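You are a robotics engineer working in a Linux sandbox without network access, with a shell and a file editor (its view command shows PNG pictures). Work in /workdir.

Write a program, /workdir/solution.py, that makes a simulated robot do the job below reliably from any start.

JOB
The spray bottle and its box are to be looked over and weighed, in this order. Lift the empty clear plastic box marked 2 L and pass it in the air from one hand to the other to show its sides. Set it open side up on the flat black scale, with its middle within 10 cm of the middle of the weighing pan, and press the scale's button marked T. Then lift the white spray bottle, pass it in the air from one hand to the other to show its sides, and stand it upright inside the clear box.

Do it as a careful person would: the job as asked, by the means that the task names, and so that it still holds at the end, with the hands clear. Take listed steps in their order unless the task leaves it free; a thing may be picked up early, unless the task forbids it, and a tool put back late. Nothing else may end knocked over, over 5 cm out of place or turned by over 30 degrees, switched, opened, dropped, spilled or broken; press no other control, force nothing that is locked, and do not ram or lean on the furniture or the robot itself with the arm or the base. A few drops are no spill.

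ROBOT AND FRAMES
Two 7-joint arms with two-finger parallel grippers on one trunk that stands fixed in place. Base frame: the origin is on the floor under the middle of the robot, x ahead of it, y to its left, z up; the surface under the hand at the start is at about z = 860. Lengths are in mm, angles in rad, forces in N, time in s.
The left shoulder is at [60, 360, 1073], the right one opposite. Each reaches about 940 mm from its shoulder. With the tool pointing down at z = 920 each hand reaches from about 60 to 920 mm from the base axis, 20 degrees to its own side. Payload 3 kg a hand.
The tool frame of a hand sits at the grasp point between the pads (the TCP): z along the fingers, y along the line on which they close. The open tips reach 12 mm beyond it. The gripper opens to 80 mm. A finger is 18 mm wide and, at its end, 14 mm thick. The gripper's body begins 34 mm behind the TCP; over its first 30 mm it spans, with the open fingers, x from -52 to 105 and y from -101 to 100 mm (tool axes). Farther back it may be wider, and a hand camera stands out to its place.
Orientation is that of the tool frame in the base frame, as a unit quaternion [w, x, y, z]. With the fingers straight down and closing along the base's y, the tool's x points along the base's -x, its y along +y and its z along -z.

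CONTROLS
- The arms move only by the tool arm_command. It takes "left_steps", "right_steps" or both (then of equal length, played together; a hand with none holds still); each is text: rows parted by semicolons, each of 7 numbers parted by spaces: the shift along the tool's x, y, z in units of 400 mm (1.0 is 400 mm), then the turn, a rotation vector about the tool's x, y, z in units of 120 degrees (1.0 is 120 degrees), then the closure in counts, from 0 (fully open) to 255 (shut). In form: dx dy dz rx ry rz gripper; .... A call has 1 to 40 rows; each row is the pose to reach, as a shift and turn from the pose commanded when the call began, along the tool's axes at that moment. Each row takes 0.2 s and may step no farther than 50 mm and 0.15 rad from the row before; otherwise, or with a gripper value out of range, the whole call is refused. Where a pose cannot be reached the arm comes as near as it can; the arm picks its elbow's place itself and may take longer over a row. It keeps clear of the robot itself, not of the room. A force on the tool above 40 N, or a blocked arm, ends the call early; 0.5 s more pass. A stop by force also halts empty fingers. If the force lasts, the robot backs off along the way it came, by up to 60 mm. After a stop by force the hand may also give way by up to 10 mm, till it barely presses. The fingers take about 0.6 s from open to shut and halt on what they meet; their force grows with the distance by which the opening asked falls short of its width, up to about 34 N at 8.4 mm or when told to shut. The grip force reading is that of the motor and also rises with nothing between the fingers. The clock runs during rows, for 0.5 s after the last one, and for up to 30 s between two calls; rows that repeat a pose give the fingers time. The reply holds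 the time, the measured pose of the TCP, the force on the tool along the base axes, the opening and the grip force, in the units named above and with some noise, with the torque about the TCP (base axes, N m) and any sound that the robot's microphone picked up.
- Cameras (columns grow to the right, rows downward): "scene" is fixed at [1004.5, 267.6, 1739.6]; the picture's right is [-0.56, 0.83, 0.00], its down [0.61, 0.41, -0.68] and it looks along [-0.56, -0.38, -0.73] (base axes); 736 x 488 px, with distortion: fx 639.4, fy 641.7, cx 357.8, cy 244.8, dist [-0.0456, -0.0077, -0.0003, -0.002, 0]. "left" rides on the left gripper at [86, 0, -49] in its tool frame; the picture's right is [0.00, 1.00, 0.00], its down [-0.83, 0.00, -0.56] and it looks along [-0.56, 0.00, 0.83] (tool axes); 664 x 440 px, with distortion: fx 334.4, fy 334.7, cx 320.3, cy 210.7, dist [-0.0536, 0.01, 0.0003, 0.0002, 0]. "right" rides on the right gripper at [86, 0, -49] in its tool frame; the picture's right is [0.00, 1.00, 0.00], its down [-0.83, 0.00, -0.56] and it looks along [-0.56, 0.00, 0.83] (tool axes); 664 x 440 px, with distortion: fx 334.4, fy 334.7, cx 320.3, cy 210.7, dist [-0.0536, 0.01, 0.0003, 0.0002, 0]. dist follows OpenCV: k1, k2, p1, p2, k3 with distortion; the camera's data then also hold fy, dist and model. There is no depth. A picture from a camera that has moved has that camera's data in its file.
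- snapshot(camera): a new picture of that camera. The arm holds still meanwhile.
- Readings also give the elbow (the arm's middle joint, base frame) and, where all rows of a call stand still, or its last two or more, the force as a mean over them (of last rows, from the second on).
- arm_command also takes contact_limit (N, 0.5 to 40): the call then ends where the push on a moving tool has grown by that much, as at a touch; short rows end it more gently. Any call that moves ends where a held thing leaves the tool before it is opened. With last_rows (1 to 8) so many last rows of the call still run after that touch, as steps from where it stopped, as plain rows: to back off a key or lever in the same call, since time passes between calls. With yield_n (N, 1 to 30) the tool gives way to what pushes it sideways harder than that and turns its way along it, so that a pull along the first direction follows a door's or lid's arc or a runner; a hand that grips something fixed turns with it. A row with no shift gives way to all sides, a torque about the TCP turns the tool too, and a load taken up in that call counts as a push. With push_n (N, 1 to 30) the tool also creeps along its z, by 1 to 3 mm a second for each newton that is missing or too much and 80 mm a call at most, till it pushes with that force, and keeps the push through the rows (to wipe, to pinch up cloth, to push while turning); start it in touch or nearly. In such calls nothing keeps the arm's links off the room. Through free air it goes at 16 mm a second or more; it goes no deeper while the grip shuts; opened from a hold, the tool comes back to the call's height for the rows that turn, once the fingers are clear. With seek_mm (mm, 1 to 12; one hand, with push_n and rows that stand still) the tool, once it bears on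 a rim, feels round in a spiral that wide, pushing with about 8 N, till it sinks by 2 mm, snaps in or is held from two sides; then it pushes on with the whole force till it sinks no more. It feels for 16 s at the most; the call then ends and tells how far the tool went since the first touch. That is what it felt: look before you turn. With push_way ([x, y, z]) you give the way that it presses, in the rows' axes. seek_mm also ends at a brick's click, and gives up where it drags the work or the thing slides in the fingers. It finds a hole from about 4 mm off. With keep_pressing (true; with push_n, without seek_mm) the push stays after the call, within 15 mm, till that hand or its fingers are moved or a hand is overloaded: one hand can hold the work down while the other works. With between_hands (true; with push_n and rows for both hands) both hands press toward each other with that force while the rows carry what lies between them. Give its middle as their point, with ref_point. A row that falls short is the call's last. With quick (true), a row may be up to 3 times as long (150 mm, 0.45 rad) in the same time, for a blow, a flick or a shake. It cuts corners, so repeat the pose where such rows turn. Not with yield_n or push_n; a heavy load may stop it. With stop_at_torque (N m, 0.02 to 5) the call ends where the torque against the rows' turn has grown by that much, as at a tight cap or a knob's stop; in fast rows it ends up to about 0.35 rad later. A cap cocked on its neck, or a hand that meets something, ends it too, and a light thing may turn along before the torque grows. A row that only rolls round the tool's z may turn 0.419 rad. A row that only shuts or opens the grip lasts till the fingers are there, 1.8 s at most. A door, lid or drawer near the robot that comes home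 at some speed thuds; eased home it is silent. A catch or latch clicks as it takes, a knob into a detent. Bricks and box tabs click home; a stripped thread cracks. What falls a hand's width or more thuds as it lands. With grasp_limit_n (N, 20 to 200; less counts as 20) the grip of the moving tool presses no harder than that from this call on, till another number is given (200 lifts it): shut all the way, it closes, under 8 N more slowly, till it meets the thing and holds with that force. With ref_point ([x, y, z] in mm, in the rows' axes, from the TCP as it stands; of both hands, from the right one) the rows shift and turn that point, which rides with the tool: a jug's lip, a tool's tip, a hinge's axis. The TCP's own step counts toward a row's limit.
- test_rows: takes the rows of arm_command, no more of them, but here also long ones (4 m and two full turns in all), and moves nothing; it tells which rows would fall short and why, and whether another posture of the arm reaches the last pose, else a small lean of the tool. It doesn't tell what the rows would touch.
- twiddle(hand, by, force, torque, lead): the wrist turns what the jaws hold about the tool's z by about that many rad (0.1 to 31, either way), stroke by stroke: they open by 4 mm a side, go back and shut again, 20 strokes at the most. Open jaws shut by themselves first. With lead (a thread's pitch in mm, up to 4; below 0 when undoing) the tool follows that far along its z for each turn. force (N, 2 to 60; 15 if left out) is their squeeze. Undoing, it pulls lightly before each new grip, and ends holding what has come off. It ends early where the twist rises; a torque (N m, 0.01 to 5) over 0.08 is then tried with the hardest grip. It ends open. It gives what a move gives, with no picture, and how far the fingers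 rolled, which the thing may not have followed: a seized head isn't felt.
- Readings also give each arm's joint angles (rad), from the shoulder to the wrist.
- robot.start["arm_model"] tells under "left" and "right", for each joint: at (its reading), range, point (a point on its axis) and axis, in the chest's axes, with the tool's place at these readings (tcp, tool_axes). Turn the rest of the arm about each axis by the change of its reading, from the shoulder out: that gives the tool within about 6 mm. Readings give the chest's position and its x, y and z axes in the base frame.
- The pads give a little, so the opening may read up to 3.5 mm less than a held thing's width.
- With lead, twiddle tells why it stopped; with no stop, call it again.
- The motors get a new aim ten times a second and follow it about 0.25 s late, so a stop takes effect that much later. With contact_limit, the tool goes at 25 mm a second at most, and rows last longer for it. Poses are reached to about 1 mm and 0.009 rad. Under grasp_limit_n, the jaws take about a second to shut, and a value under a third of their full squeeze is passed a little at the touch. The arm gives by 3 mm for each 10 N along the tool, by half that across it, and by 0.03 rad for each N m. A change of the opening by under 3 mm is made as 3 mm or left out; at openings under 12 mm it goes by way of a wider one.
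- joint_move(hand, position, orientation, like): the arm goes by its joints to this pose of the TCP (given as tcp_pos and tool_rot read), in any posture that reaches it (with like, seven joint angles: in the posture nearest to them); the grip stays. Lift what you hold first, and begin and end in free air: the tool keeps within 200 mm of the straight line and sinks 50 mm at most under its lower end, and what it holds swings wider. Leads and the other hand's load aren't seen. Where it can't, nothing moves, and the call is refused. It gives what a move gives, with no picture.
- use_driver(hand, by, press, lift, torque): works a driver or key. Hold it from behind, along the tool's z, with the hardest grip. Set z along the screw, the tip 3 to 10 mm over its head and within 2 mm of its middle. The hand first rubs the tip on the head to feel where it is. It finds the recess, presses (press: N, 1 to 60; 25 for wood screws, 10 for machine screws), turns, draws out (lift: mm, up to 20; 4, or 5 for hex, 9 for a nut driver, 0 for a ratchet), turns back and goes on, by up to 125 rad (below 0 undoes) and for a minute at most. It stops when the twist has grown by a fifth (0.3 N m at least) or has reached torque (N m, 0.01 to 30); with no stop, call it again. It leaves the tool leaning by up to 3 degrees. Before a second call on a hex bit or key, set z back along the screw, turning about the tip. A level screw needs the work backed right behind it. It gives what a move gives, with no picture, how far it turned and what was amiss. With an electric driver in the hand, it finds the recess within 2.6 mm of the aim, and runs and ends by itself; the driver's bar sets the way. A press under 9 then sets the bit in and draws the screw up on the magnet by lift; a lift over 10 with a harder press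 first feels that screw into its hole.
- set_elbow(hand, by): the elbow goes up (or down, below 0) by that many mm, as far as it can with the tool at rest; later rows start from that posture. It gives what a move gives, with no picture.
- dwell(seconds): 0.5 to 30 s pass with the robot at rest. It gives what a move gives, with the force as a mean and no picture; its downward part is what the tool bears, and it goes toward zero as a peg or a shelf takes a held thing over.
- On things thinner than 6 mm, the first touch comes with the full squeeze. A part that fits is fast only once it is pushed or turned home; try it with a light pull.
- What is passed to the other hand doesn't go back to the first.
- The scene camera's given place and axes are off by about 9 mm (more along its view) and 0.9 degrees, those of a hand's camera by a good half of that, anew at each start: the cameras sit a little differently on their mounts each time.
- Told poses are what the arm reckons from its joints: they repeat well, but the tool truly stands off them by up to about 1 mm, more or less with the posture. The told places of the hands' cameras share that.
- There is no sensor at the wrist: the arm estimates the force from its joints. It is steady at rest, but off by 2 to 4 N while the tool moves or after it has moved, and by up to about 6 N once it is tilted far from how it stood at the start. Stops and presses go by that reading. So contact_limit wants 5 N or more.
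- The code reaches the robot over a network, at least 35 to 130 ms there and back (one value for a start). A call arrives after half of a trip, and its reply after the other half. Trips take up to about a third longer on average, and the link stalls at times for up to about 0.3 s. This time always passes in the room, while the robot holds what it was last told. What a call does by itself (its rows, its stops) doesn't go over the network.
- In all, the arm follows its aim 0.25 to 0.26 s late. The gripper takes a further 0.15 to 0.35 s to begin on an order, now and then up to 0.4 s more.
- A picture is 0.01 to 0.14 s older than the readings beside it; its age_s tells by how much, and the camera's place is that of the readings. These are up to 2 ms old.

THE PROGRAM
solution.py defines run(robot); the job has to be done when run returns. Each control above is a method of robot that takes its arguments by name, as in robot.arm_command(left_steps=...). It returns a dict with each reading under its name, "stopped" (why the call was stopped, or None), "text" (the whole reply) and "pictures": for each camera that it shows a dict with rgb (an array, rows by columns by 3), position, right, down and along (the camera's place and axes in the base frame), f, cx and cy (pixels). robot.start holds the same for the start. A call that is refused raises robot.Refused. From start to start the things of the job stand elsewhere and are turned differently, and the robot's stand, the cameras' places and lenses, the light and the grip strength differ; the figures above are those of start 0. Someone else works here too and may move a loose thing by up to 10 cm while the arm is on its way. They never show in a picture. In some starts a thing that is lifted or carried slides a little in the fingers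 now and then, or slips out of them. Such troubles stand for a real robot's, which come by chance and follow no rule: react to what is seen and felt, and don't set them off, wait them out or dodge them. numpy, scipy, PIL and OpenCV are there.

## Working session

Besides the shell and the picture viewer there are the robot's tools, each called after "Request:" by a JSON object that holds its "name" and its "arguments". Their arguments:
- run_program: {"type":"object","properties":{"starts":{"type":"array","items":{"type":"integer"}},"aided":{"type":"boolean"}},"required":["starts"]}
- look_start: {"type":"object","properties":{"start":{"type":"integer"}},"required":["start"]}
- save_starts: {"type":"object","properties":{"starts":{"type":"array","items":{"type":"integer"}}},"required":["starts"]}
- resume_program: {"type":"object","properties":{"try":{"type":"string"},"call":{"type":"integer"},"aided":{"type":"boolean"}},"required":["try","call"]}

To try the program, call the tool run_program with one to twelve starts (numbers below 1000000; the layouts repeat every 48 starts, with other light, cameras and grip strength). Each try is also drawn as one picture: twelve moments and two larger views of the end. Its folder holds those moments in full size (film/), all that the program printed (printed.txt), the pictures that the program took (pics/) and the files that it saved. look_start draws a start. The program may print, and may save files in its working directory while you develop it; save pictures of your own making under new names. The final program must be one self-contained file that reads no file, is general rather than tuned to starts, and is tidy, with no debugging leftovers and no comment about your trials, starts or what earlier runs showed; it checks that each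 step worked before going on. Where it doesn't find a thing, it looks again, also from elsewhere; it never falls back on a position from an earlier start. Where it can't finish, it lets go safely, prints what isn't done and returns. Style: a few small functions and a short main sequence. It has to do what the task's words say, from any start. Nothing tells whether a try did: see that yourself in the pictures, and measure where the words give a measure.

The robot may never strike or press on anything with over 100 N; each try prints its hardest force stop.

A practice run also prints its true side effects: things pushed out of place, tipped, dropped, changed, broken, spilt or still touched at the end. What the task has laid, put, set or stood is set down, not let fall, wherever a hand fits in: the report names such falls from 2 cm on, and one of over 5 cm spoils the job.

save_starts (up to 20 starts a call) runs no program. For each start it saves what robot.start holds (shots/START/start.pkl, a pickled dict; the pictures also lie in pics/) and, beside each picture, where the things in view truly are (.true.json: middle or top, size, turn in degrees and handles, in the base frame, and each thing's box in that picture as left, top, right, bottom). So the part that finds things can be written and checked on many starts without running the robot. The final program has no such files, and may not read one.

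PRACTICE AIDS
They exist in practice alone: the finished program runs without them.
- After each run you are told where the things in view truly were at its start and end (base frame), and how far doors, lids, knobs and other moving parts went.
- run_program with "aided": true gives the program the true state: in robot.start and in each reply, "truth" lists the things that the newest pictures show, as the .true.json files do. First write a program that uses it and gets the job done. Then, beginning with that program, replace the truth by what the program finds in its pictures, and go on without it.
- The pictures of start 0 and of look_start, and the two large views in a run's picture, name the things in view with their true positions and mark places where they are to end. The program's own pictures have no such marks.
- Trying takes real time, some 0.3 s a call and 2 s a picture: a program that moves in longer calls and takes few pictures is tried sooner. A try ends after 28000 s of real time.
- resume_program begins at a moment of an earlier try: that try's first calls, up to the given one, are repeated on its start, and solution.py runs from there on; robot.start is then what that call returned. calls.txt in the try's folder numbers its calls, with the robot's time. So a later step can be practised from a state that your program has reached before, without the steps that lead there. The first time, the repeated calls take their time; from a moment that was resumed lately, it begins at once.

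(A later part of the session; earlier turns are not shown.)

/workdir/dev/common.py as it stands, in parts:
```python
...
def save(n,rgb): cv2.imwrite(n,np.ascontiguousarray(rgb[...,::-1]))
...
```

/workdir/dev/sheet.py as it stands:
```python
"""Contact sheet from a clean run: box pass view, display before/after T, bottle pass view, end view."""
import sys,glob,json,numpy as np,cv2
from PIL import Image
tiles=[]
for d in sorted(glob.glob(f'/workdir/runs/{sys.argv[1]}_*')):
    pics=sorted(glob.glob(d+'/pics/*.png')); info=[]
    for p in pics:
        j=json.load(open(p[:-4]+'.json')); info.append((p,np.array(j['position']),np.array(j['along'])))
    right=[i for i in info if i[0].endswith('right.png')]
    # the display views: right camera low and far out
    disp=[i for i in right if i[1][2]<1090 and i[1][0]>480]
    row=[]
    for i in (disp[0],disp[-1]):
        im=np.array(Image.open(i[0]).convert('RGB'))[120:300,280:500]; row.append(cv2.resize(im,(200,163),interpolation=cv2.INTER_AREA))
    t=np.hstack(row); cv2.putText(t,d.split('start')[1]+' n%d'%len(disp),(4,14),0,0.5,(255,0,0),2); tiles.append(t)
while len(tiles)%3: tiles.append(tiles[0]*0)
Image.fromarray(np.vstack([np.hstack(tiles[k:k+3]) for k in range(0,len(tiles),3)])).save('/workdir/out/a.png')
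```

Request:
{"name": "run_program", "arguments": {"starts": [323,324,325,326,327,328,329,330,331,332,333,334]}}

```text
start 323: the program ran to its end; ended at 242 s after 111 calls; force stops 0; side effects: none; picture: runs/076_start323/film.png
truly, at the start (base frame, mm): finished parts box middle [569.0, 344.0, 901.0], turned 88.0 degrees; bench scale pan top [833.0, -100.0, 878.0], turned -90.0 degrees; bench scale tare button middle [729.0, -155.0, 879.0], slid to -0.0 (shut 0.0, open 2.0); spray bottle middle [603.0, -73.0, 995.0], turned 160.0 degrees; tray top [569.0, 344.0, 864.0], turned 88.0 degrees; spray bottle trigger middle [638.0, -86.0, 1085.0], turned to -0.0 degrees (shut 0.0, open 20.0); filament scrap middle [733.0, -228.0, 861.0], turned -60.0 degrees; bench scale middle [815.0, -100.0, 869.0], turned -90.0 degrees; printed peg middle [720.0, 205.0, 875.0], turned -90.0 degrees; index card middle [730.0, 335.0, 861.0], turned -94.0 degrees; print head middle [941.0, -402.0, 1080.0], slid to 90.0 (shut 0.0, open 100.0); thick printed peg middle [705.0, 155.0, 875.0], turned -90.0 degrees
truly, at the end (base frame, mm): finished parts box middle [840.0, -67.0, 919.0], turned 126.0 degrees; bench scale pan top [833.0, -100.0, 878.0], turned -90.0 degrees; bench scale tare button middle [729.0, -155.0, 879.0], slid to -0.0 (shut 0.0, open 2.0); spray bottle middle [829.0, -54.0, 1017.0], turned 135.0 degrees; tray top [840.0, -67.0, 882.0], turned 126.0 degrees
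truly, parts that move: bench scale tare button slides from 0 (shut) to 2 (open) mm: -0 at the start, -0 to 2 on the way, -0 at the end; spray bottle trigger turns from 0 (shut) to 20 (open) degrees: -0 at the start, -0 to -0 on the way, -0 at the end; print head slides from 0 (shut) to 100 (open) mm: 90 at the start, 90 to 90 on the way, 90 at the end; printer file button slides from 0 (shut) to 2 (open) mm: -0 at the start, -0 to -0 on the way, -0 at the end; print bed slides from -32 (shut) to 32 (open) mm: 0 at the start, 0 to 0 on the way, 0 at the end; printer spool turns from 0 (shut) to 360 (open) degrees: -0 at the start, -0 to -0 on the way, -0 at the end; printer carriage slides from -55 (shut) to 30 (open) mm: 0 at the start, 0 to 0 on the way, 0 at the end; printer power switch turns from -11 (shut) to 11 (open) degrees: -11 at the start, -11 to -11 on the way, -11 at the end
Done: the bottle stands in the tared box on the scale.

start 324: the program ran to its end; ended at 237 s after 113 calls; force stops 0; side effects: none; picture: runs/076_start324/film.png
truly, at the start (base frame, mm): finished parts box middle [500.0, 170.0, 901.0], turned -98.0 degrees; bench scale pan top [833.0, -200.0, 878.0], turned -90.0 degrees; bench scale tare button middle [729.0, -255.0, 879.0], slid to -0.0 (shut 0.0, open 2.0); spray bottle middle [464.0, -159.0, 995.0], turned -112.0 degrees; tray top [500.0, 170.0, 864.0], turned -98.0 degrees; spray bottle trigger middle [477.0, -125.0, 1085.0], turned to -0.0 degrees (shut 0.0, open 20.0); printed peg middle [720.0, 105.0, 875.0], turned -90.0 degrees; index card middle [730.0, 235.0, 861.0], turned -94.0 degrees; filament scrap middle [733.0, -328.0, 861.0], turned -60.0 degrees; thick printed peg middle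 [705.0, 55.0, 875.0], turned -90.0 degrees; printed base plate middle [835.0, 215.0, 866.0], turned -86.0 degrees; index card middle [735.0, 385.0, 861.0], turned -87.0 degrees; printed hook middle [801.0, 71.0, 864.0], turned -65.0 degrees; bench scale middle [815.0, -200.0, 869.0], turned -90.0 degrees; printed hook middle [731.0, -16.0, 864.0], turned -140.0 degrees; index card middle [840.0, 380.0, 861.0], turned -97.0 degrees
truly, at the end (base frame, mm): finished parts box middle [842.0, -166.0, 919.0], turned -54.0 degrees; bench scale pan top [833.0, -200.0, 878.0], turned -90.0 degrees; bench scale tare button middle [729.0, -255.0, 879.0], slid to -0.0 (shut 0.0, open 2.0); spray bottle middle [831.0, -152.0, 1017.0], turned 134.0 degrees; tray top [842.0, -166.0, 882.0], turned -54.0 degrees
truly, parts that move: bench scale tare button slides from 0 (shut) to 2 (open) mm: -0 at the start, -0 to 2 on the way, -0 at the end; spray bottle trigger turns from 0 (shut) to 20 (open) degrees: -0 at the start, -0 to -0 on the way, -0 at the end; printer power switch turns from -11 (shut) to 11 (open) degrees: -11 at the start, -11 to -11 on the way, -11 at the end; print head slides from 0 (shut) to 100 (open) mm: 90 at the start, 90 to 90 on the way, 90 at the end; print bed slides from -32 (shut) to 32 (open) mm: 0 at the start, 0 to 0 on the way, 0 at the end; printer carriage slides from -55 (shut) to 30 (open) mm: 0 at the start, 0 to 0 on the way, 0 at the end; printer file button slides from 0 (shut) to 2 (open) mm: -0 at the start, -0 to -0 on the way, -0 at the end; printer heat button slides from 0 (shut) to 2 (open) mm: -0 at the start, -0 to -0 on the way, -0 at the end
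Done: the bottle stands in the tared box on the scale.

start 325: the program ran to its end; ended at 243 s after 114 calls; force stops 0; side effects: none; picture: runs/076_start325/film.png
truly, at the start (base frame, mm): finished parts box middle [494.0, 48.0, 901.0], turned 99.0 degrees; bench scale pan top [783.0, -200.0, 878.0], turned -90.0 degrees; bench scale tare button middle [679.0, -255.0, 879.0], slid to -0.0 (shut 0.0, open 2.0); spray bottle middle [433.0, -239.0, 995.0], turned -71.0 degrees; tray top [494.0, 48.0, 864.0], turned 99.0 degrees; spray bottle trigger middle [421.0, -204.0, 1085.0], turned to -0.0 degrees (shut 0.0, open 20.0); filament scrap middle [683.0, -328.0, 861.0], turned -60.0 degrees; bench scale middle [765.0, -200.0, 869.0], turned -90.0 degrees; thick printed peg middle [655.0, 55.0, 875.0], turned -90.0 degrees; printed peg middle [670.0, 105.0, 875.0], turned -90.0 degrees; printer file button middle [752.0, -494.0, 889.0], slid to -0.0 (shut 0.0, open 2.0); printed hook middle [681.0, -16.0, 864.0], turned -140.0 degrees
truly, at the end (base frame, mm): finished parts box middle [786.0, -166.0, 919.0], turned 126.0 degrees; bench scale pan top [783.0, -200.0, 878.0], turned -90.0 degrees; bench scale tare button middle [679.0, -255.0, 879.0], slid to -0.0 (shut 0.0, open 2.0); spray bottle middle [776.0, -153.0, 1017.0], turned 135.0 degrees; tray top [786.0, -166.0, 882.0], turned 126.0 degrees
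truly, parts that move: bench scale tare button slides from 0 (shut) to 2 (open) mm: -0 at the start, -0 to 2 on the way, -0 at the end; spray bottle trigger turns from 0 (shut) to 20 (open) degrees: -0 at the start, -0 to -0 on the way, -0 at the end; printer file button slides from 0 (shut) to 2 (open) mm: -0 at the start, -0 to -0 on the way, -0 at the end; print head slides from 0 (shut) to 100 (open) mm: 90 at the start, 90 to 90 on the way, 90 at the end; printer spool turns from 0 (shut) to 360 (open) degrees: -0 at the start, -0 to -0 on the way, -0 at the end; printer power switch turns from -11 (shut) to 11 (open) degrees: -11 at the start, -11 to -11 on the way, -11 at the end; printer print button slides from 0 (shut) to 2 (open) mm: -0 at the start, -0 to -0 on the way, -0 at the end; printer heat button slides from 0 (shut) to 2 (open) mm: -0 at the start, -0 to -0 on the way, -0 at the end
Done: the bottle stands in the tared box on the scale.

start 326: the program ran to its end; ended at 232 s after 109 calls; force stops 0; side effects: none; picture: runs/076_start326/film.png
truly, at the start (base frame, mm): finished parts box middle [533.0, 133.0, 901.0], turned 92.0 degrees; bench scale pan top [783.0, -150.0, 878.0], turned -90.0 degrees; bench scale tare button middle [679.0, -205.0, 879.0], slid to -0.0 (shut 0.0, open 2.0); spray bottle middle [438.0, -109.0, 995.0], turned -61.0 degrees; tray top [533.0, 133.0, 864.0], turned 92.0 degrees; spray bottle trigger middle [420.0, -77.0, 1085.0], turned to -0.0 degrees (shut 0.0, open 20.0); printed peg middle [670.0, 155.0, 875.0], turned -90.0 degrees; thick printed peg middle [655.0, 105.0, 875.0], turned -90.0 degrees; filament scrap middle [683.0, -278.0, 861.0], turned -60.0 degrees; print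 head middle [891.0, -451.0, 1080.0], slid to 90.0 (shut 0.0, open 100.0); index card middle [680.0, 285.0, 861.0], turned -94.0 degrees; printer file button middle [752.0, -444.0, 889.0], slid to -0.0 (shut 0.0, open 2.0); printed hook middle [681.0, 34.0, 864.0], turned -140.0 degrees; printer heat button middle [752.0, -476.0, 889.0], slid to -0.0 (shut 0.0, open 2.0); printed hook middle [751.0, 121.0, 864.0], turned -65.0 degrees; bench scale middle [765.0, -150.0, 869.0], turned -90.0 degrees
truly, at the end (base frame, mm): finished parts box middle [788.0, -116.0, 919.0], turned 126.0 degrees; bench scale pan top [783.0, -150.0, 878.0], turned -90.0 degrees; bench scale tare button middle [679.0, -205.0, 879.0], slid to -0.0 (shut 0.0, open 2.0); spray bottle middle [777.0, -102.0, 1017.0], turned 133.0 degrees; tray top [788.0, -116.0, 882.0], turned 126.0 degrees
truly, parts that move: bench scale tare button slides from 0 (shut) to 2 (open) mm: -0 at the start, -0 to 2 on the way, -0 at the end; spray bottle trigger turns from 0 (shut) to 20 (open) degrees: -0 at the start, -0 to -0 on the way, -0 at the end; print head slides from 0 (shut) to 100 (open) mm: 90 at the start, 90 to 90 on the way, 90 at the end; printer file button slides from 0 (shut) to 2 (open) mm: -0 at the start, -0 to -0 on the way, -0 at the end; printer heat button slides from 0 (shut) to 2 (open) mm: -0 at the start, -0 to -0 on the way, -0 at the end; printer spool turns from 0 (shut) to 360 (open) degrees: -0 at the start, -0 to -0 on the way, -0 at the end; printer power switch turns from -11 (shut) to 11 (open) degrees: -11 at the start, -11 to -11 on the way, -11 at the end; print bed slides from -32 (shut) to 32 (open) mm: 0 at the start, 0 to 0 on the way, 0 at the end
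Done: the bottle stands in the tared box on the scale.

start 327: the program ran to its end; ended at 236 s after 110 calls; force stops 0; side effects: none; picture: runs/076_start327/film.png
truly, at the start (base frame, mm): finished parts box middle [538.0, 108.0, 901.0], turned 6.0 degrees; bench scale pan top [833.0, -150.0, 878.0], turned -90.0 degrees; bench scale tare button middle [729.0, -205.0, 879.0], slid to -0.0 (shut 0.0, open 2.0); spray bottle middle [595.0, -169.0, 995.0], turned 144.0 degrees; tray top [538.0, 108.0, 864.0], turned 6.0 degrees; spray bottle trigger middle [625.0, -191.0, 1085.0], turned to -0.0 degrees (shut 0.0, open 20.0); printed peg middle [720.0, 155.0, 875.0], turned -90.0 degrees; thick printed peg middle [705.0, 105.0, 875.0], turned -90.0 degrees; index card middle [730.0, 285.0, 861.0], turned -94.0 degrees; printed hook middle [801.0, 121.0, 864.0], turned -65.0 degrees; printed hook middle [731.0, 34.0, 864.0], turned -140.0 degrees; printed base plate middle [835.0, 265.0, 866.0], turned -86.0 degrees; printed test cube middle [810.0, 15.0, 870.0], turned -75.0 degrees; filament scrap middle [733.0, -278.0, 861.0], turned -60.0 degrees; print head middle [941.0, -451.0, 1080.0], slid to 90.0 (shut 0.0, open 100.0); index card middle [735.0, 435.0, 861.0], turned -87.0 degrees
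truly, at the end (base frame, mm): finished parts box middle [840.0, -116.0, 919.0], turned 126.0 degrees; bench scale pan top [833.0, -150.0, 878.0], turned -90.0 degrees; bench scale tare button middle [729.0, -205.0, 879.0], slid to -0.0 (shut 0.0, open 2.0); spray bottle middle [827.0, -101.0, 1017.0], turned 134.0 degrees; tray top [840.0, -116.0, 882.0], turned 126.0 degrees
truly, parts that move: bench scale tare button slides from 0 (shut) to 2 (open) mm: -0 at the start, -0 to 2 on the way, -0 at the end; spray bottle trigger turns from 0 (shut) to 20 (open) degrees: -0 at the start, -0 to -0 on the way, -0 at the end; print head slides from 0 (shut) to 100 (open) mm: 90 at the start, 90 to 90 on the way, 90 at the end; printer file button slides from 0 (shut) to 2 (open) mm: -0 at the start, -0 to -0 on the way, -0 at the end; printer heat button slides from 0 (shut) to 2 (open) mm: -0 at the start, -0 to -0 on the way, -0 at the end; printer print button slides from 0 (shut) to 2 (open) mm: -0 at the start, -0 to -0 on the way, -0 at the end; printer power switch turns from -11 (shut) to 11 (open) degrees: -11 at the start, -11 to -11 on the way, -11 at the end; print bed slides from -32 (shut) to 32 (open) mm: 0 at the start, 0 to 0 on the way, 0 at the end
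Done: the bottle stands in the tared box on the scale.

start 328: the program ran to its end; ended at 229 s after 112 calls; force stops 0; side effects: none; picture: runs/076_start328/film.png
truly, at the start (base frame, mm): finished parts box middle [425.0, 220.0, 901.0], turned -85.0 degrees; bench scale pan top [733.0, -100.0, 878.0], turned -90.0 degrees; bench scale tare button middle [629.0, -155.0, 879.0], slid to -0.0 (shut 0.0, open 2.0); spray bottle middle [470.0, -170.0, 995.0], turned 88.0 degrees; tray top [425.0, 220.0, 864.0], turned -85.0 degrees; spray bottle trigger middle [469.0, -207.0, 1085.0], turned to -0.0 degrees (shut 0.0, open 20.0); printed peg middle [620.0, 205.0, 875.0], turned -90.0 degrees; thick printed peg middle [605.0, 155.0, 875.0], turned -90.0 degrees; filament scrap middle [633.0, -228.0, 861.0], turned -60.0 degrees; index card middle [630.0, 335.0, 861.0], turned -94.0 degrees; printed hook middle [631.0, 84.0, 864.0], turned -140.0 degrees; printed hook middle [701.0, 171.0, 864.0], turned -65.0 degrees; printed base plate middle [735.0, 315.0, 866.0], turned -86.0 degrees; printer file button middle [702.0, -394.0, 889.0], slid to -0.0 (shut 0.0, open 2.0); bench scale middle [715.0, -100.0, 869.0], turned -90.0 degrees; printed test cube middle [710.0, 65.0, 870.0], turned -75.0 degrees
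truly, at the end (base frame, mm): finished parts box middle [740.0, -71.0, 919.0], turned -55.0 degrees; bench scale tare button middle [629.0, -155.0, 879.0], slid to -0.0 (shut 0.0, open 2.0); spray bottle middle [730.0, -56.0, 1017.0], turned 133.0 degrees; tray top [740.0, -71.0, 882.0], turned -55.0 degrees
truly, parts that move: bench scale tare button slides from 0 (shut) to 2 (open) mm: -0 at the start, -0 to 2 on the way, -0 at the end; spray bottle trigger turns from 0 (shut) to 20 (open) degrees: -0 at the start, -0 to -0 on the way, -0 at the end; printer file button slides from 0 (shut) to 2 (open) mm: -0 at the start, -0 to -0 on the way, -0 at the end; printer heat button slides from 0 (shut) to 2 (open) mm: -0 at the start, -0 to -0 on the way, -0 at the end; print head slides from 0 (shut) to 100 (open) mm: 90 at the start, 90 to 90 on the way, 90 at the end; printer print button slides from 0 (shut) to 2 (open) mm: -0 at the start, -0 to -0 on the way, -0 at the end; printer spool turns from 0 (shut) to 360 (open) degrees: -0 at the start, -0 to -0 on the way, -0 at the end; printer power switch turns from -11 (shut) to 11 (open) degrees: -11 at the start, -11 to -11 on the way, -11 at the end
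Done: the bottle stands in the tared box on the scale.

start 329: the program ran to its end; ended at 235 s after 110 calls; force stops 0; side effects: none; picture: runs/076_start329/film.png
truly, at the start (base frame, mm): finished parts box middle [510.0, 115.0, 901.0], turned -80.0 degrees; bench scale pan top [783.0, -150.0, 878.0], turned -90.0 degrees; bench scale tare button middle [679.0, -205.0, 879.0], slid to -0.0 (shut 0.0, open 2.0); spray bottle middle [574.0, -307.0, 995.0], turned 121.0 degrees; tray top [510.0, 115.0, 864.0], turned -80.0 degrees; spray bottle trigger middle [593.0, -338.0, 1085.0], turned to -0.0 degrees (shut 0.0, open 20.0); thick printed peg middle [655.0, 105.0, 875.0], turned -90.0 degrees; printed peg middle [670.0, 155.0, 875.0], turned -90.0 degrees; index card middle [680.0, 285.0, 861.0], turned -94.0 degrees; print head middle [891.0, -451.0, 1080.0], slid to 90.0 (shut 0.0, open 100.0); filament scrap middle [683.0, -278.0, 861.0], turned -60.0 degrees; printed hook middle [681.0, 34.0, 864.0], turned -140.0 degrees; printer file button middle [752.0, -444.0, 889.0], slid to -0.0 (shut 0.0, open 2.0); printed hook middle [751.0, 121.0, 864.0], turned -65.0 degrees; printer heat button middle [752.0, -476.0, 889.0], slid to -0.0 (shut 0.0, open 2.0); printer print button middle [752.0, -508.0, 889.0], slid to -0.0 (shut 0.0, open 2.0)
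truly, at the end (base frame, mm): finished parts box middle [790.0, -116.0, 919.0], turned -54.0 degrees; bench scale pan top [783.0, -150.0, 878.0], turned -90.0 degrees; bench scale tare button middle [679.0, -205.0, 879.0], slid to -0.0 (shut 0.0, open 2.0); spray bottle middle [780.0, -99.0, 1017.0], turned 135.0 degrees; tray top [790.0, -116.0, 882.0], turned -54.0 degrees
truly, parts that move: bench scale tare button slides from 0 (shut) to 2 (open) mm: -0 at the start, -0 to 2 on the way, -0 at the end; spray bottle trigger turns from 0 (shut) to 20 (open) degrees: -0 at the start, -0 to -0 on the way, -0 at the end; print head slides from 0 (shut) to 100 (open) mm: 90 at the start, 90 to 90 on the way, 90 at the end; printer file button slides from 0 (shut) to 2 (open) mm: -0 at the start, -0 to -0 on the way, -0 at the end; printer heat button slides from 0 (shut) to 2 (open) mm: -0 at the start, -0 to -0 on the way, -0 at the end; printer print button slides from 0 (shut) to 2 (open) mm: -0 at the start, -0 to -0 on the way, -0 at the end; printer spool turns from 0 (shut) to 360 (open) degrees: -0 at the start, -0 to -0 on the way, -0 at the end; printer power switch turns from -11 (shut) to 11 (open) degrees: -11 at the start, -11 to -11 on the way, -11 at the end
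Done: the bottle stands in the tared box on the scale.

start 330: the program ran to its end; ended at 247 s after 115 calls; force stops 0; side effects: none; picture: runs/076_start330/film.png
truly, at the start (base frame, mm): finished parts box middle [537.0, 294.0, 901.0], turned 156.0 degrees; bench scale pan top [833.0, -200.0, 878.0], turned -90.0 degrees; bench scale tare button middle [729.0, -255.0, 879.0], slid to -0.0 (shut 0.0, open 2.0); spray bottle middle [588.0, 80.0, 995.0], turned -133.0 degrees; tray top [537.0, 294.0, 864.0], turned 156.0 degrees; spray bottle trigger middle [613.0, 107.0, 1085.0], turned to -0.0 degrees (shut 0.0, open 20.0); filament scrap middle [733.0, -328.0, 861.0], turned -60.0 degrees; bench scale middle [815.0, -200.0, 869.0], turned -90.0 degrees; printer file button middle [802.0, -494.0, 889.0], slid to -0.0 (shut 0.0, open 2.0); print head middle [941.0, -502.0, 1080.0], slid to 90.0 (shut 0.0, open 100.0); index card middle [730.0, 235.0, 861.0], turned -94.0 degrees; printed hook middle [731.0, -16.0, 864.0], turned -140.0 degrees; printer heat button middle [802.0, -526.0, 889.0], slid to -0.0 (shut 0.0, open 2.0); filament scrap middle [909.0, -302.0, 861.0], turned 20.0 degrees; index card middle [735.0, 385.0, 861.0], turned -87.0 degrees; printed peg middle [720.0, 105.0, 875.0], turned -90.0 degrees
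truly, at the end (base frame, mm): finished parts box middle [840.0, -166.0, 919.0], turned 126.0 degrees; bench scale pan top [833.0, -200.0, 878.0], turned -90.0 degrees; bench scale tare button middle [729.0, -255.0, 879.0], slid to -0.0 (shut 0.0, open 2.0); spray bottle middle [828.0, -150.0, 1017.0], turned 134.0 degrees; tray top [840.0, -166.0, 882.0], turned 126.0 degrees
truly, parts that move: bench scale tare button slides from 0 (shut) to 2 (open) mm: -0 at the start, -0 to 2 on the way, -0 at the end; spray bottle trigger turns from 0 (shut) to 20 (open) degrees: -0 at the start, -0 to -0 on the way, -0 at the end; printer file button slides from 0 (shut) to 2 (open) mm: -0 at the start, -0 to -0 on the way, -0 at the end; print head slides from 0 (shut) to 100 (open) mm: 90 at the start, 90 to 90 on the way, 90 at the end; printer heat button slides from 0 (shut) to 2 (open) mm: -0 at the start, -0 to -0 on the way, -0 at the end; printer print button slides from 0 (shut) to 2 (open) mm: -0 at the start, -0 to -0 on the way, -0 at the end; print bed slides from -32 (shut) to 32 (open) mm: 0 at the start, 0 to 0 on the way, 0 at the end; printer power switch turns from -11 (shut) to 11 (open) degrees: -11 at the start, -11 to -11 on the way, -11 at the end
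Done: the bottle stands in the tared box on the scale.

start 331: the program ran to its end; ended at 239 s after 112 calls; force stops 0; side effects: none; picture: runs/076_start331/film.png
truly, at the start (base frame, mm): finished parts box middle [447.0, 189.0, 901.0], turned -86.0 degrees; bench scale pan top [733.0, -200.0, 878.0], turned -90.0 degrees; bench scale tare button middle [629.0, -255.0, 879.0], slid to -0.0 (shut 0.0, open 2.0); spray bottle middle [421.0, -129.0, 995.0], turned -128.0 degrees; tray top [447.0, 189.0, 864.0], turned -86.0 degrees; spray bottle trigger middle [443.0, -100.0, 1085.0], turned to -0.0 degrees (shut 0.0, open 20.0); filament scrap middle [633.0, -328.0, 861.0], turned -60.0 degrees; print head middle [841.0, -501.0, 1080.0], slid to 90.0 (shut 0.0, open 100.0); printed peg middle [620.0, 105.0, 875.0], turned -90.0 degrees; printer file button middle [702.0, -494.0, 889.0], slid to -0.0 (shut 0.0, open 2.0); index card middle [630.0, 235.0, 861.0], turned -94.0 degrees; thick printed peg middle [605.0, 55.0, 875.0], turned -90.0 degrees; printed base plate middle [735.0, 215.0, 866.0], turned -86.0 degrees; printed hook middle [701.0, 71.0, 864.0], turned -65.0 degrees; bench scale middle [715.0, -200.0, 869.0], turned -90.0 degrees; printer heat button middle [702.0, -526.0, 889.0], slid to -0.0 (shut 0.0, open 2.0)
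truly, at the end (base frame, mm): finished parts box middle [739.0, -164.0, 919.0], turned -54.0 degrees; bench scale pan top [733.0, -200.0, 878.0], turned -90.0 degrees; bench scale tare button middle [629.0, -255.0, 879.0], slid to -0.0 (shut 0.0, open 2.0); spray bottle middle [726.0, -152.0, 1017.0], turned 134.0 degrees; tray top [739.0, -164.0, 882.0], turned -54.0 degrees; spray bottle trigger middle [752.0, -178.0, 1107.0], turned to -0.0 degrees (shut 0.0, open 20.0)
truly, parts that move: bench scale tare button slides from 0 (shut) to 2 (open) mm: -0 at the start, -0 to 2 on the way, -0 at the end; spray bottle trigger turns from 0 (shut) to 20 (open) degrees: -0 at the start, -0 to -0 on the way, -0 at the end; print head slides from 0 (shut) to 100 (open) mm: 90 at the start, 90 to 90 on the way, 90 at the end; printer file button slides from 0 (shut) to 2 (open) mm: -0 at the start, -0 to -0 on the way, -0 at the end; printer heat button slides from 0 (shut) to 2 (open) mm: -0 at the start, -0 to -0 on the way, -0 at the end; printer spool turns from 0 (shut) to 360 (open) degrees: -0 at the start, -0 to -0 on the way, -0 at the end; printer power switch turns from -11 (shut) to 11 (open) degrees: -11 at the start, -11 to -11 on the way, -11 at the end; print bed slides from -32 (shut) to 32 (open) mm: 0 at the start, 0 to 0 on the way, 0 at the end
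Done: the bottle stands in the tared box on the scale.

start 332: the program ran to its end; ended at 235 s after 111 calls; force stops 0; side effects: none; picture: runs/076_start332/film.png
truly, at the start (base frame, mm): finished parts box middle [506.0, 124.0, 901.0], turned 76.0 degrees; bench scale pan top [783.0, -150.0, 878.0], turned -90.0 degrees; bench scale tare button middle [679.0, -205.0, 879.0], slid to -0.0 (shut 0.0, open 2.0); spray bottle middle [547.0, -181.0, 995.0], turned 119.0 degrees; tray top [506.0, 124.0, 864.0], turned 76.0 degrees; spray bottle trigger middle [565.0, -213.0, 1085.0], turned to -0.0 degrees (shut 0.0, open 20.0); printed peg middle [670.0, 155.0, 875.0], turned -90.0 degrees; index card middle [680.0, 285.0, 861.0], turned -94.0 degrees; thick printed peg middle [655.0, 105.0, 875.0], turned -90.0 degrees; printed base plate middle [785.0, 265.0, 866.0], turned -86.0 degrees; printed hook middle [751.0, 121.0, 864.0], turned -65.0 degrees; filament scrap middle [683.0, -278.0, 861.0], turned -60.0 degrees; index card middle [685.0, 435.0, 861.0], turned -87.0 degrees; printed hook middle [681.0, 34.0, 864.0], turned -140.0 degrees; index card middle [790.0, 430.0, 861.0], turned -97.0 degrees; printed test cube middle [760.0, 15.0, 870.0], turned -75.0 degrees
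truly, at the end (base frame, mm): finished parts box middle [789.0, -118.0, 919.0], turned 126.0 degrees; bench scale pan top [783.0, -150.0, 878.0], turned -90.0 degrees; bench scale tare button middle [679.0, -205.0, 879.0], slid to -0.0 (shut 0.0, open 2.0); spray bottle middle [780.0, -103.0, 1017.0], turned 134.0 degrees; tray top [789.0, -118.0, 882.0], turned 126.0 degrees
truly, parts that move: bench scale tare button slides from 0 (shut) to 2 (open) mm: -0 at the start, -0 to 2 on the way, -0 at the end; spray bottle trigger turns from 0 (shut) to 20 (open) degrees: -0 at the start, -0 to -0 on the way, -0 at the end; printer file button slides from 0 (shut) to 2 (open) mm: -0 at the start, -0 to -0 on the way, -0 at the end; printer heat button slides from 0 (shut) to 2 (open) mm: -0 at the start, -0 to -0 on the way, -0 at the end; print head slides from 0 (shut) to 100 (open) mm: 90 at the start, 90 to 90 on the way, 90 at the end; printer print button slides from 0 (shut) to 2 (open) mm: -0 at the start, -0 to -0 on the way, -0 at the end; printer spool turns from 0 (shut) to 360 (open) degrees: -0 at the start, -0 to -0 on the way, -0 at the end; print bed slides from -32 (shut) to 32 (open) mm: 0 at the start, 0 to 0 on the way, 0 at the end
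Done: the bottle stands in the tared box on the scale.

start 333: the program ran to its end; ended at 234 s after 112 calls; force stops 0; side effects: none; picture: runs/076_start333/film.png
truly, at the start (base frame, mm): finished parts box middle [425.0, 103.0, 901.0], turned 103.0 degrees; bench scale pan top [733.0, -100.0, 878.0], turned -90.0 degrees; bench scale tare button middle [629.0, -155.0, 879.0], slid to -0.0 (shut 0.0, open 2.0); spray bottle middle [444.0, -282.0, 995.0], turned 156.0 degrees; tray top [425.0, 103.0, 864.0], turned 103.0 degrees; spray bottle trigger middle [478.0, -297.0, 1085.0], turned to -0.0 degrees (shut 0.0, open 20.0); printed peg middle [620.0, 205.0, 875.0], turned -90.0 degrees; thick printed peg middle [605.0, 155.0, 875.0], turned -90.0 degrees; printed hook middle [701.0, 171.0, 864.0], turned -65.0 degrees; index card middle [630.0, 335.0, 861.0], turned -94.0 degrees; printed hook middle [631.0, 84.0, 864.0], turned -140.0 degrees; printed base plate middle [735.0, 315.0, 866.0], turned -86.0 degrees; printed test cube middle [710.0, 65.0, 870.0], turned -75.0 degrees; washer middle [855.0, 95.0, 875.0], turned -90.0 degrees; mug middle [900.0, 290.0, 907.0], turned -60.0 degrees; nut middle [890.0, 120.0, 878.0], turned -80.0 degrees
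truly, at the end (base frame, mm): finished parts box middle [739.0, -67.0, 919.0], turned 126.0 degrees; bench scale pan top [733.0, -100.0, 878.0], turned -90.0 degrees; bench scale tare button middle [629.0, -155.0, 879.0], slid to -0.0 (shut 0.0, open 2.0); spray bottle middle [728.0, -50.0, 1017.0], turned 134.0 degrees; tray top [739.0, -67.0, 882.0], turned 126.0 degrees
truly, parts that move: bench scale tare button slides from 0 (shut) to 2 (open) mm: -0 at the start, -0 to 2 on the way, -0 at the end; spray bottle trigger turns from 0 (shut) to 20 (open) degrees: -0 at the start, -0 to -0 on the way, -0 at the end; printer file button slides from 0 (shut) to 2 (open) mm: -0 at the start, -0 to -0 on the way, -0 at the end; print head slides from 0 (shut) to 100 (open) mm: 90 at the start, 90 to 90 on the way, 90 at the end; printer heat button slides from 0 (shut) to 2 (open) mm: -0 at the start, -0 to -0 on the way, -0 at the end; printer spool turns from 0 (shut) to 360 (open) degrees: -0 at the start, -0 to -0 on the way, -0 at the end; print bed slides from -32 (shut) to 32 (open) mm: 0 at the start, 0 to 0 on the way, 0 at the end; printer carriage slides from -55 (shut) to 30 (open) mm: 0 at the start, 0 to 0 on the way, 0 at the end
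Done: the bottle stands in the tared box on the scale.

start 334: the program ran to its end; ended at 241 s after 112 calls; force stops 0; side effects: none; picture: runs/076_start334/film.png
truly, at the start (base frame, mm): finished parts box middle [445.0, 38.0, 901.0], turned 90.0 degrees; bench scale pan top [783.0, -200.0, 878.0], turned -90.0 degrees; bench scale tare button middle [679.0, -255.0, 879.0], slid to -0.0 (shut 0.0, open 2.0); spray bottle middle [452.0, -302.0, 995.0], turned -63.0 degrees; tray top [445.0, 38.0, 864.0], turned 90.0 degrees; spray bottle trigger middle [435.0, -269.0, 1085.0], turned to -0.0 degrees (shut 0.0, open 20.0); printed peg middle [670.0, 105.0, 875.0], turned -90.0 degrees; thick printed peg middle [655.0, 55.0, 875.0], turned -90.0 degrees; index card middle [680.0, 235.0, 861.0], turned -94.0 degrees; printed hook middle [681.0, -16.0, 864.0], turned -140.0 degrees; printed hook middle [751.0, 71.0, 864.0], turned -65.0 degrees; printed base plate middle [785.0, 215.0, 866.0], turned -86.0 degrees; printed test cube middle [760.0, -35.0, 870.0], turned -75.0 degrees; filament scrap middle [683.0, -328.0, 861.0], turned -60.0 degrees; index card middle [685.0, 385.0, 861.0], turned -87.0 degrees
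truly, at the end (base frame, mm): finished parts box middle [789.0, -167.0, 919.0], turned 126.0 degrees; bench scale pan top [783.0, -200.0, 878.0], turned -90.0 degrees; bench scale tare button middle [679.0, -255.0, 879.0], slid to -0.0 (shut 0.0, open 2.0); spray bottle middle [778.0, -154.0, 1017.0], turned 134.0 degrees; tray top [789.0, -167.0, 882.0], turned 126.0 degrees
truly, parts that move: bench scale tare button slides from 0 (shut) to 2 (open) mm: -0 at the start, -0 to 2 on the way, -0 at the end; spray bottle trigger turns from 0 (shut) to 20 (open) degrees: -0 at the start, -0 to -0 on the way, -0 at the end; print head slides from 0 (shut) to 100 (open) mm: 90 at the start, 90 to 90 on the way, 90 at the end; printer spool turns from 0 (shut) to 360 (open) degrees: -0 at the start, -0 to -0 on the way, -0 at the end; printer file button slides from 0 (shut) to 2 (open) mm: -0 at the start, -0 to -0 on the way, -0 at the end; printer heat button slides from 0 (shut) to 2 (open) mm: -0 at the start, -0 to -0 on the way, -0 at the end; printer print button slides from 0 (shut) to 2 (open) mm: -0 at the start, -0 to -0 on the way, -0 at the end; printer power switch turns from -11 (shut) to 11 (open) degrees: -11 at the start, -11 to -11 on the way, -11 at the end
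Done: the bottle stands in the tared box on the scale.
```

```bash
cd /workdir
python3 dev/sheet.py 076; python3 - <<'EOF'
import glob, numpy as np
from PIL import Image
import cv2
ims=[]
for d in sorted(glob.glob('/workdir/runs/076_*')):
    im=np.array(Image.open(d+'/film.png').convert('RGB'))[600:1000,18:620]
    im=cv2.resize(im,(330,220),interpolation=cv2.INTER_AREA); cv2.putText(im,d[-3:],(4,18),0,.7,(255,0,0),2); ims.append(im)
Image.fromarray(np.vstack([np.hstack(ims[k:k+4]) for k in range(0,12,4)])).save('/workdir/out/ends.png')
EOF
```

```text
(no output)
```

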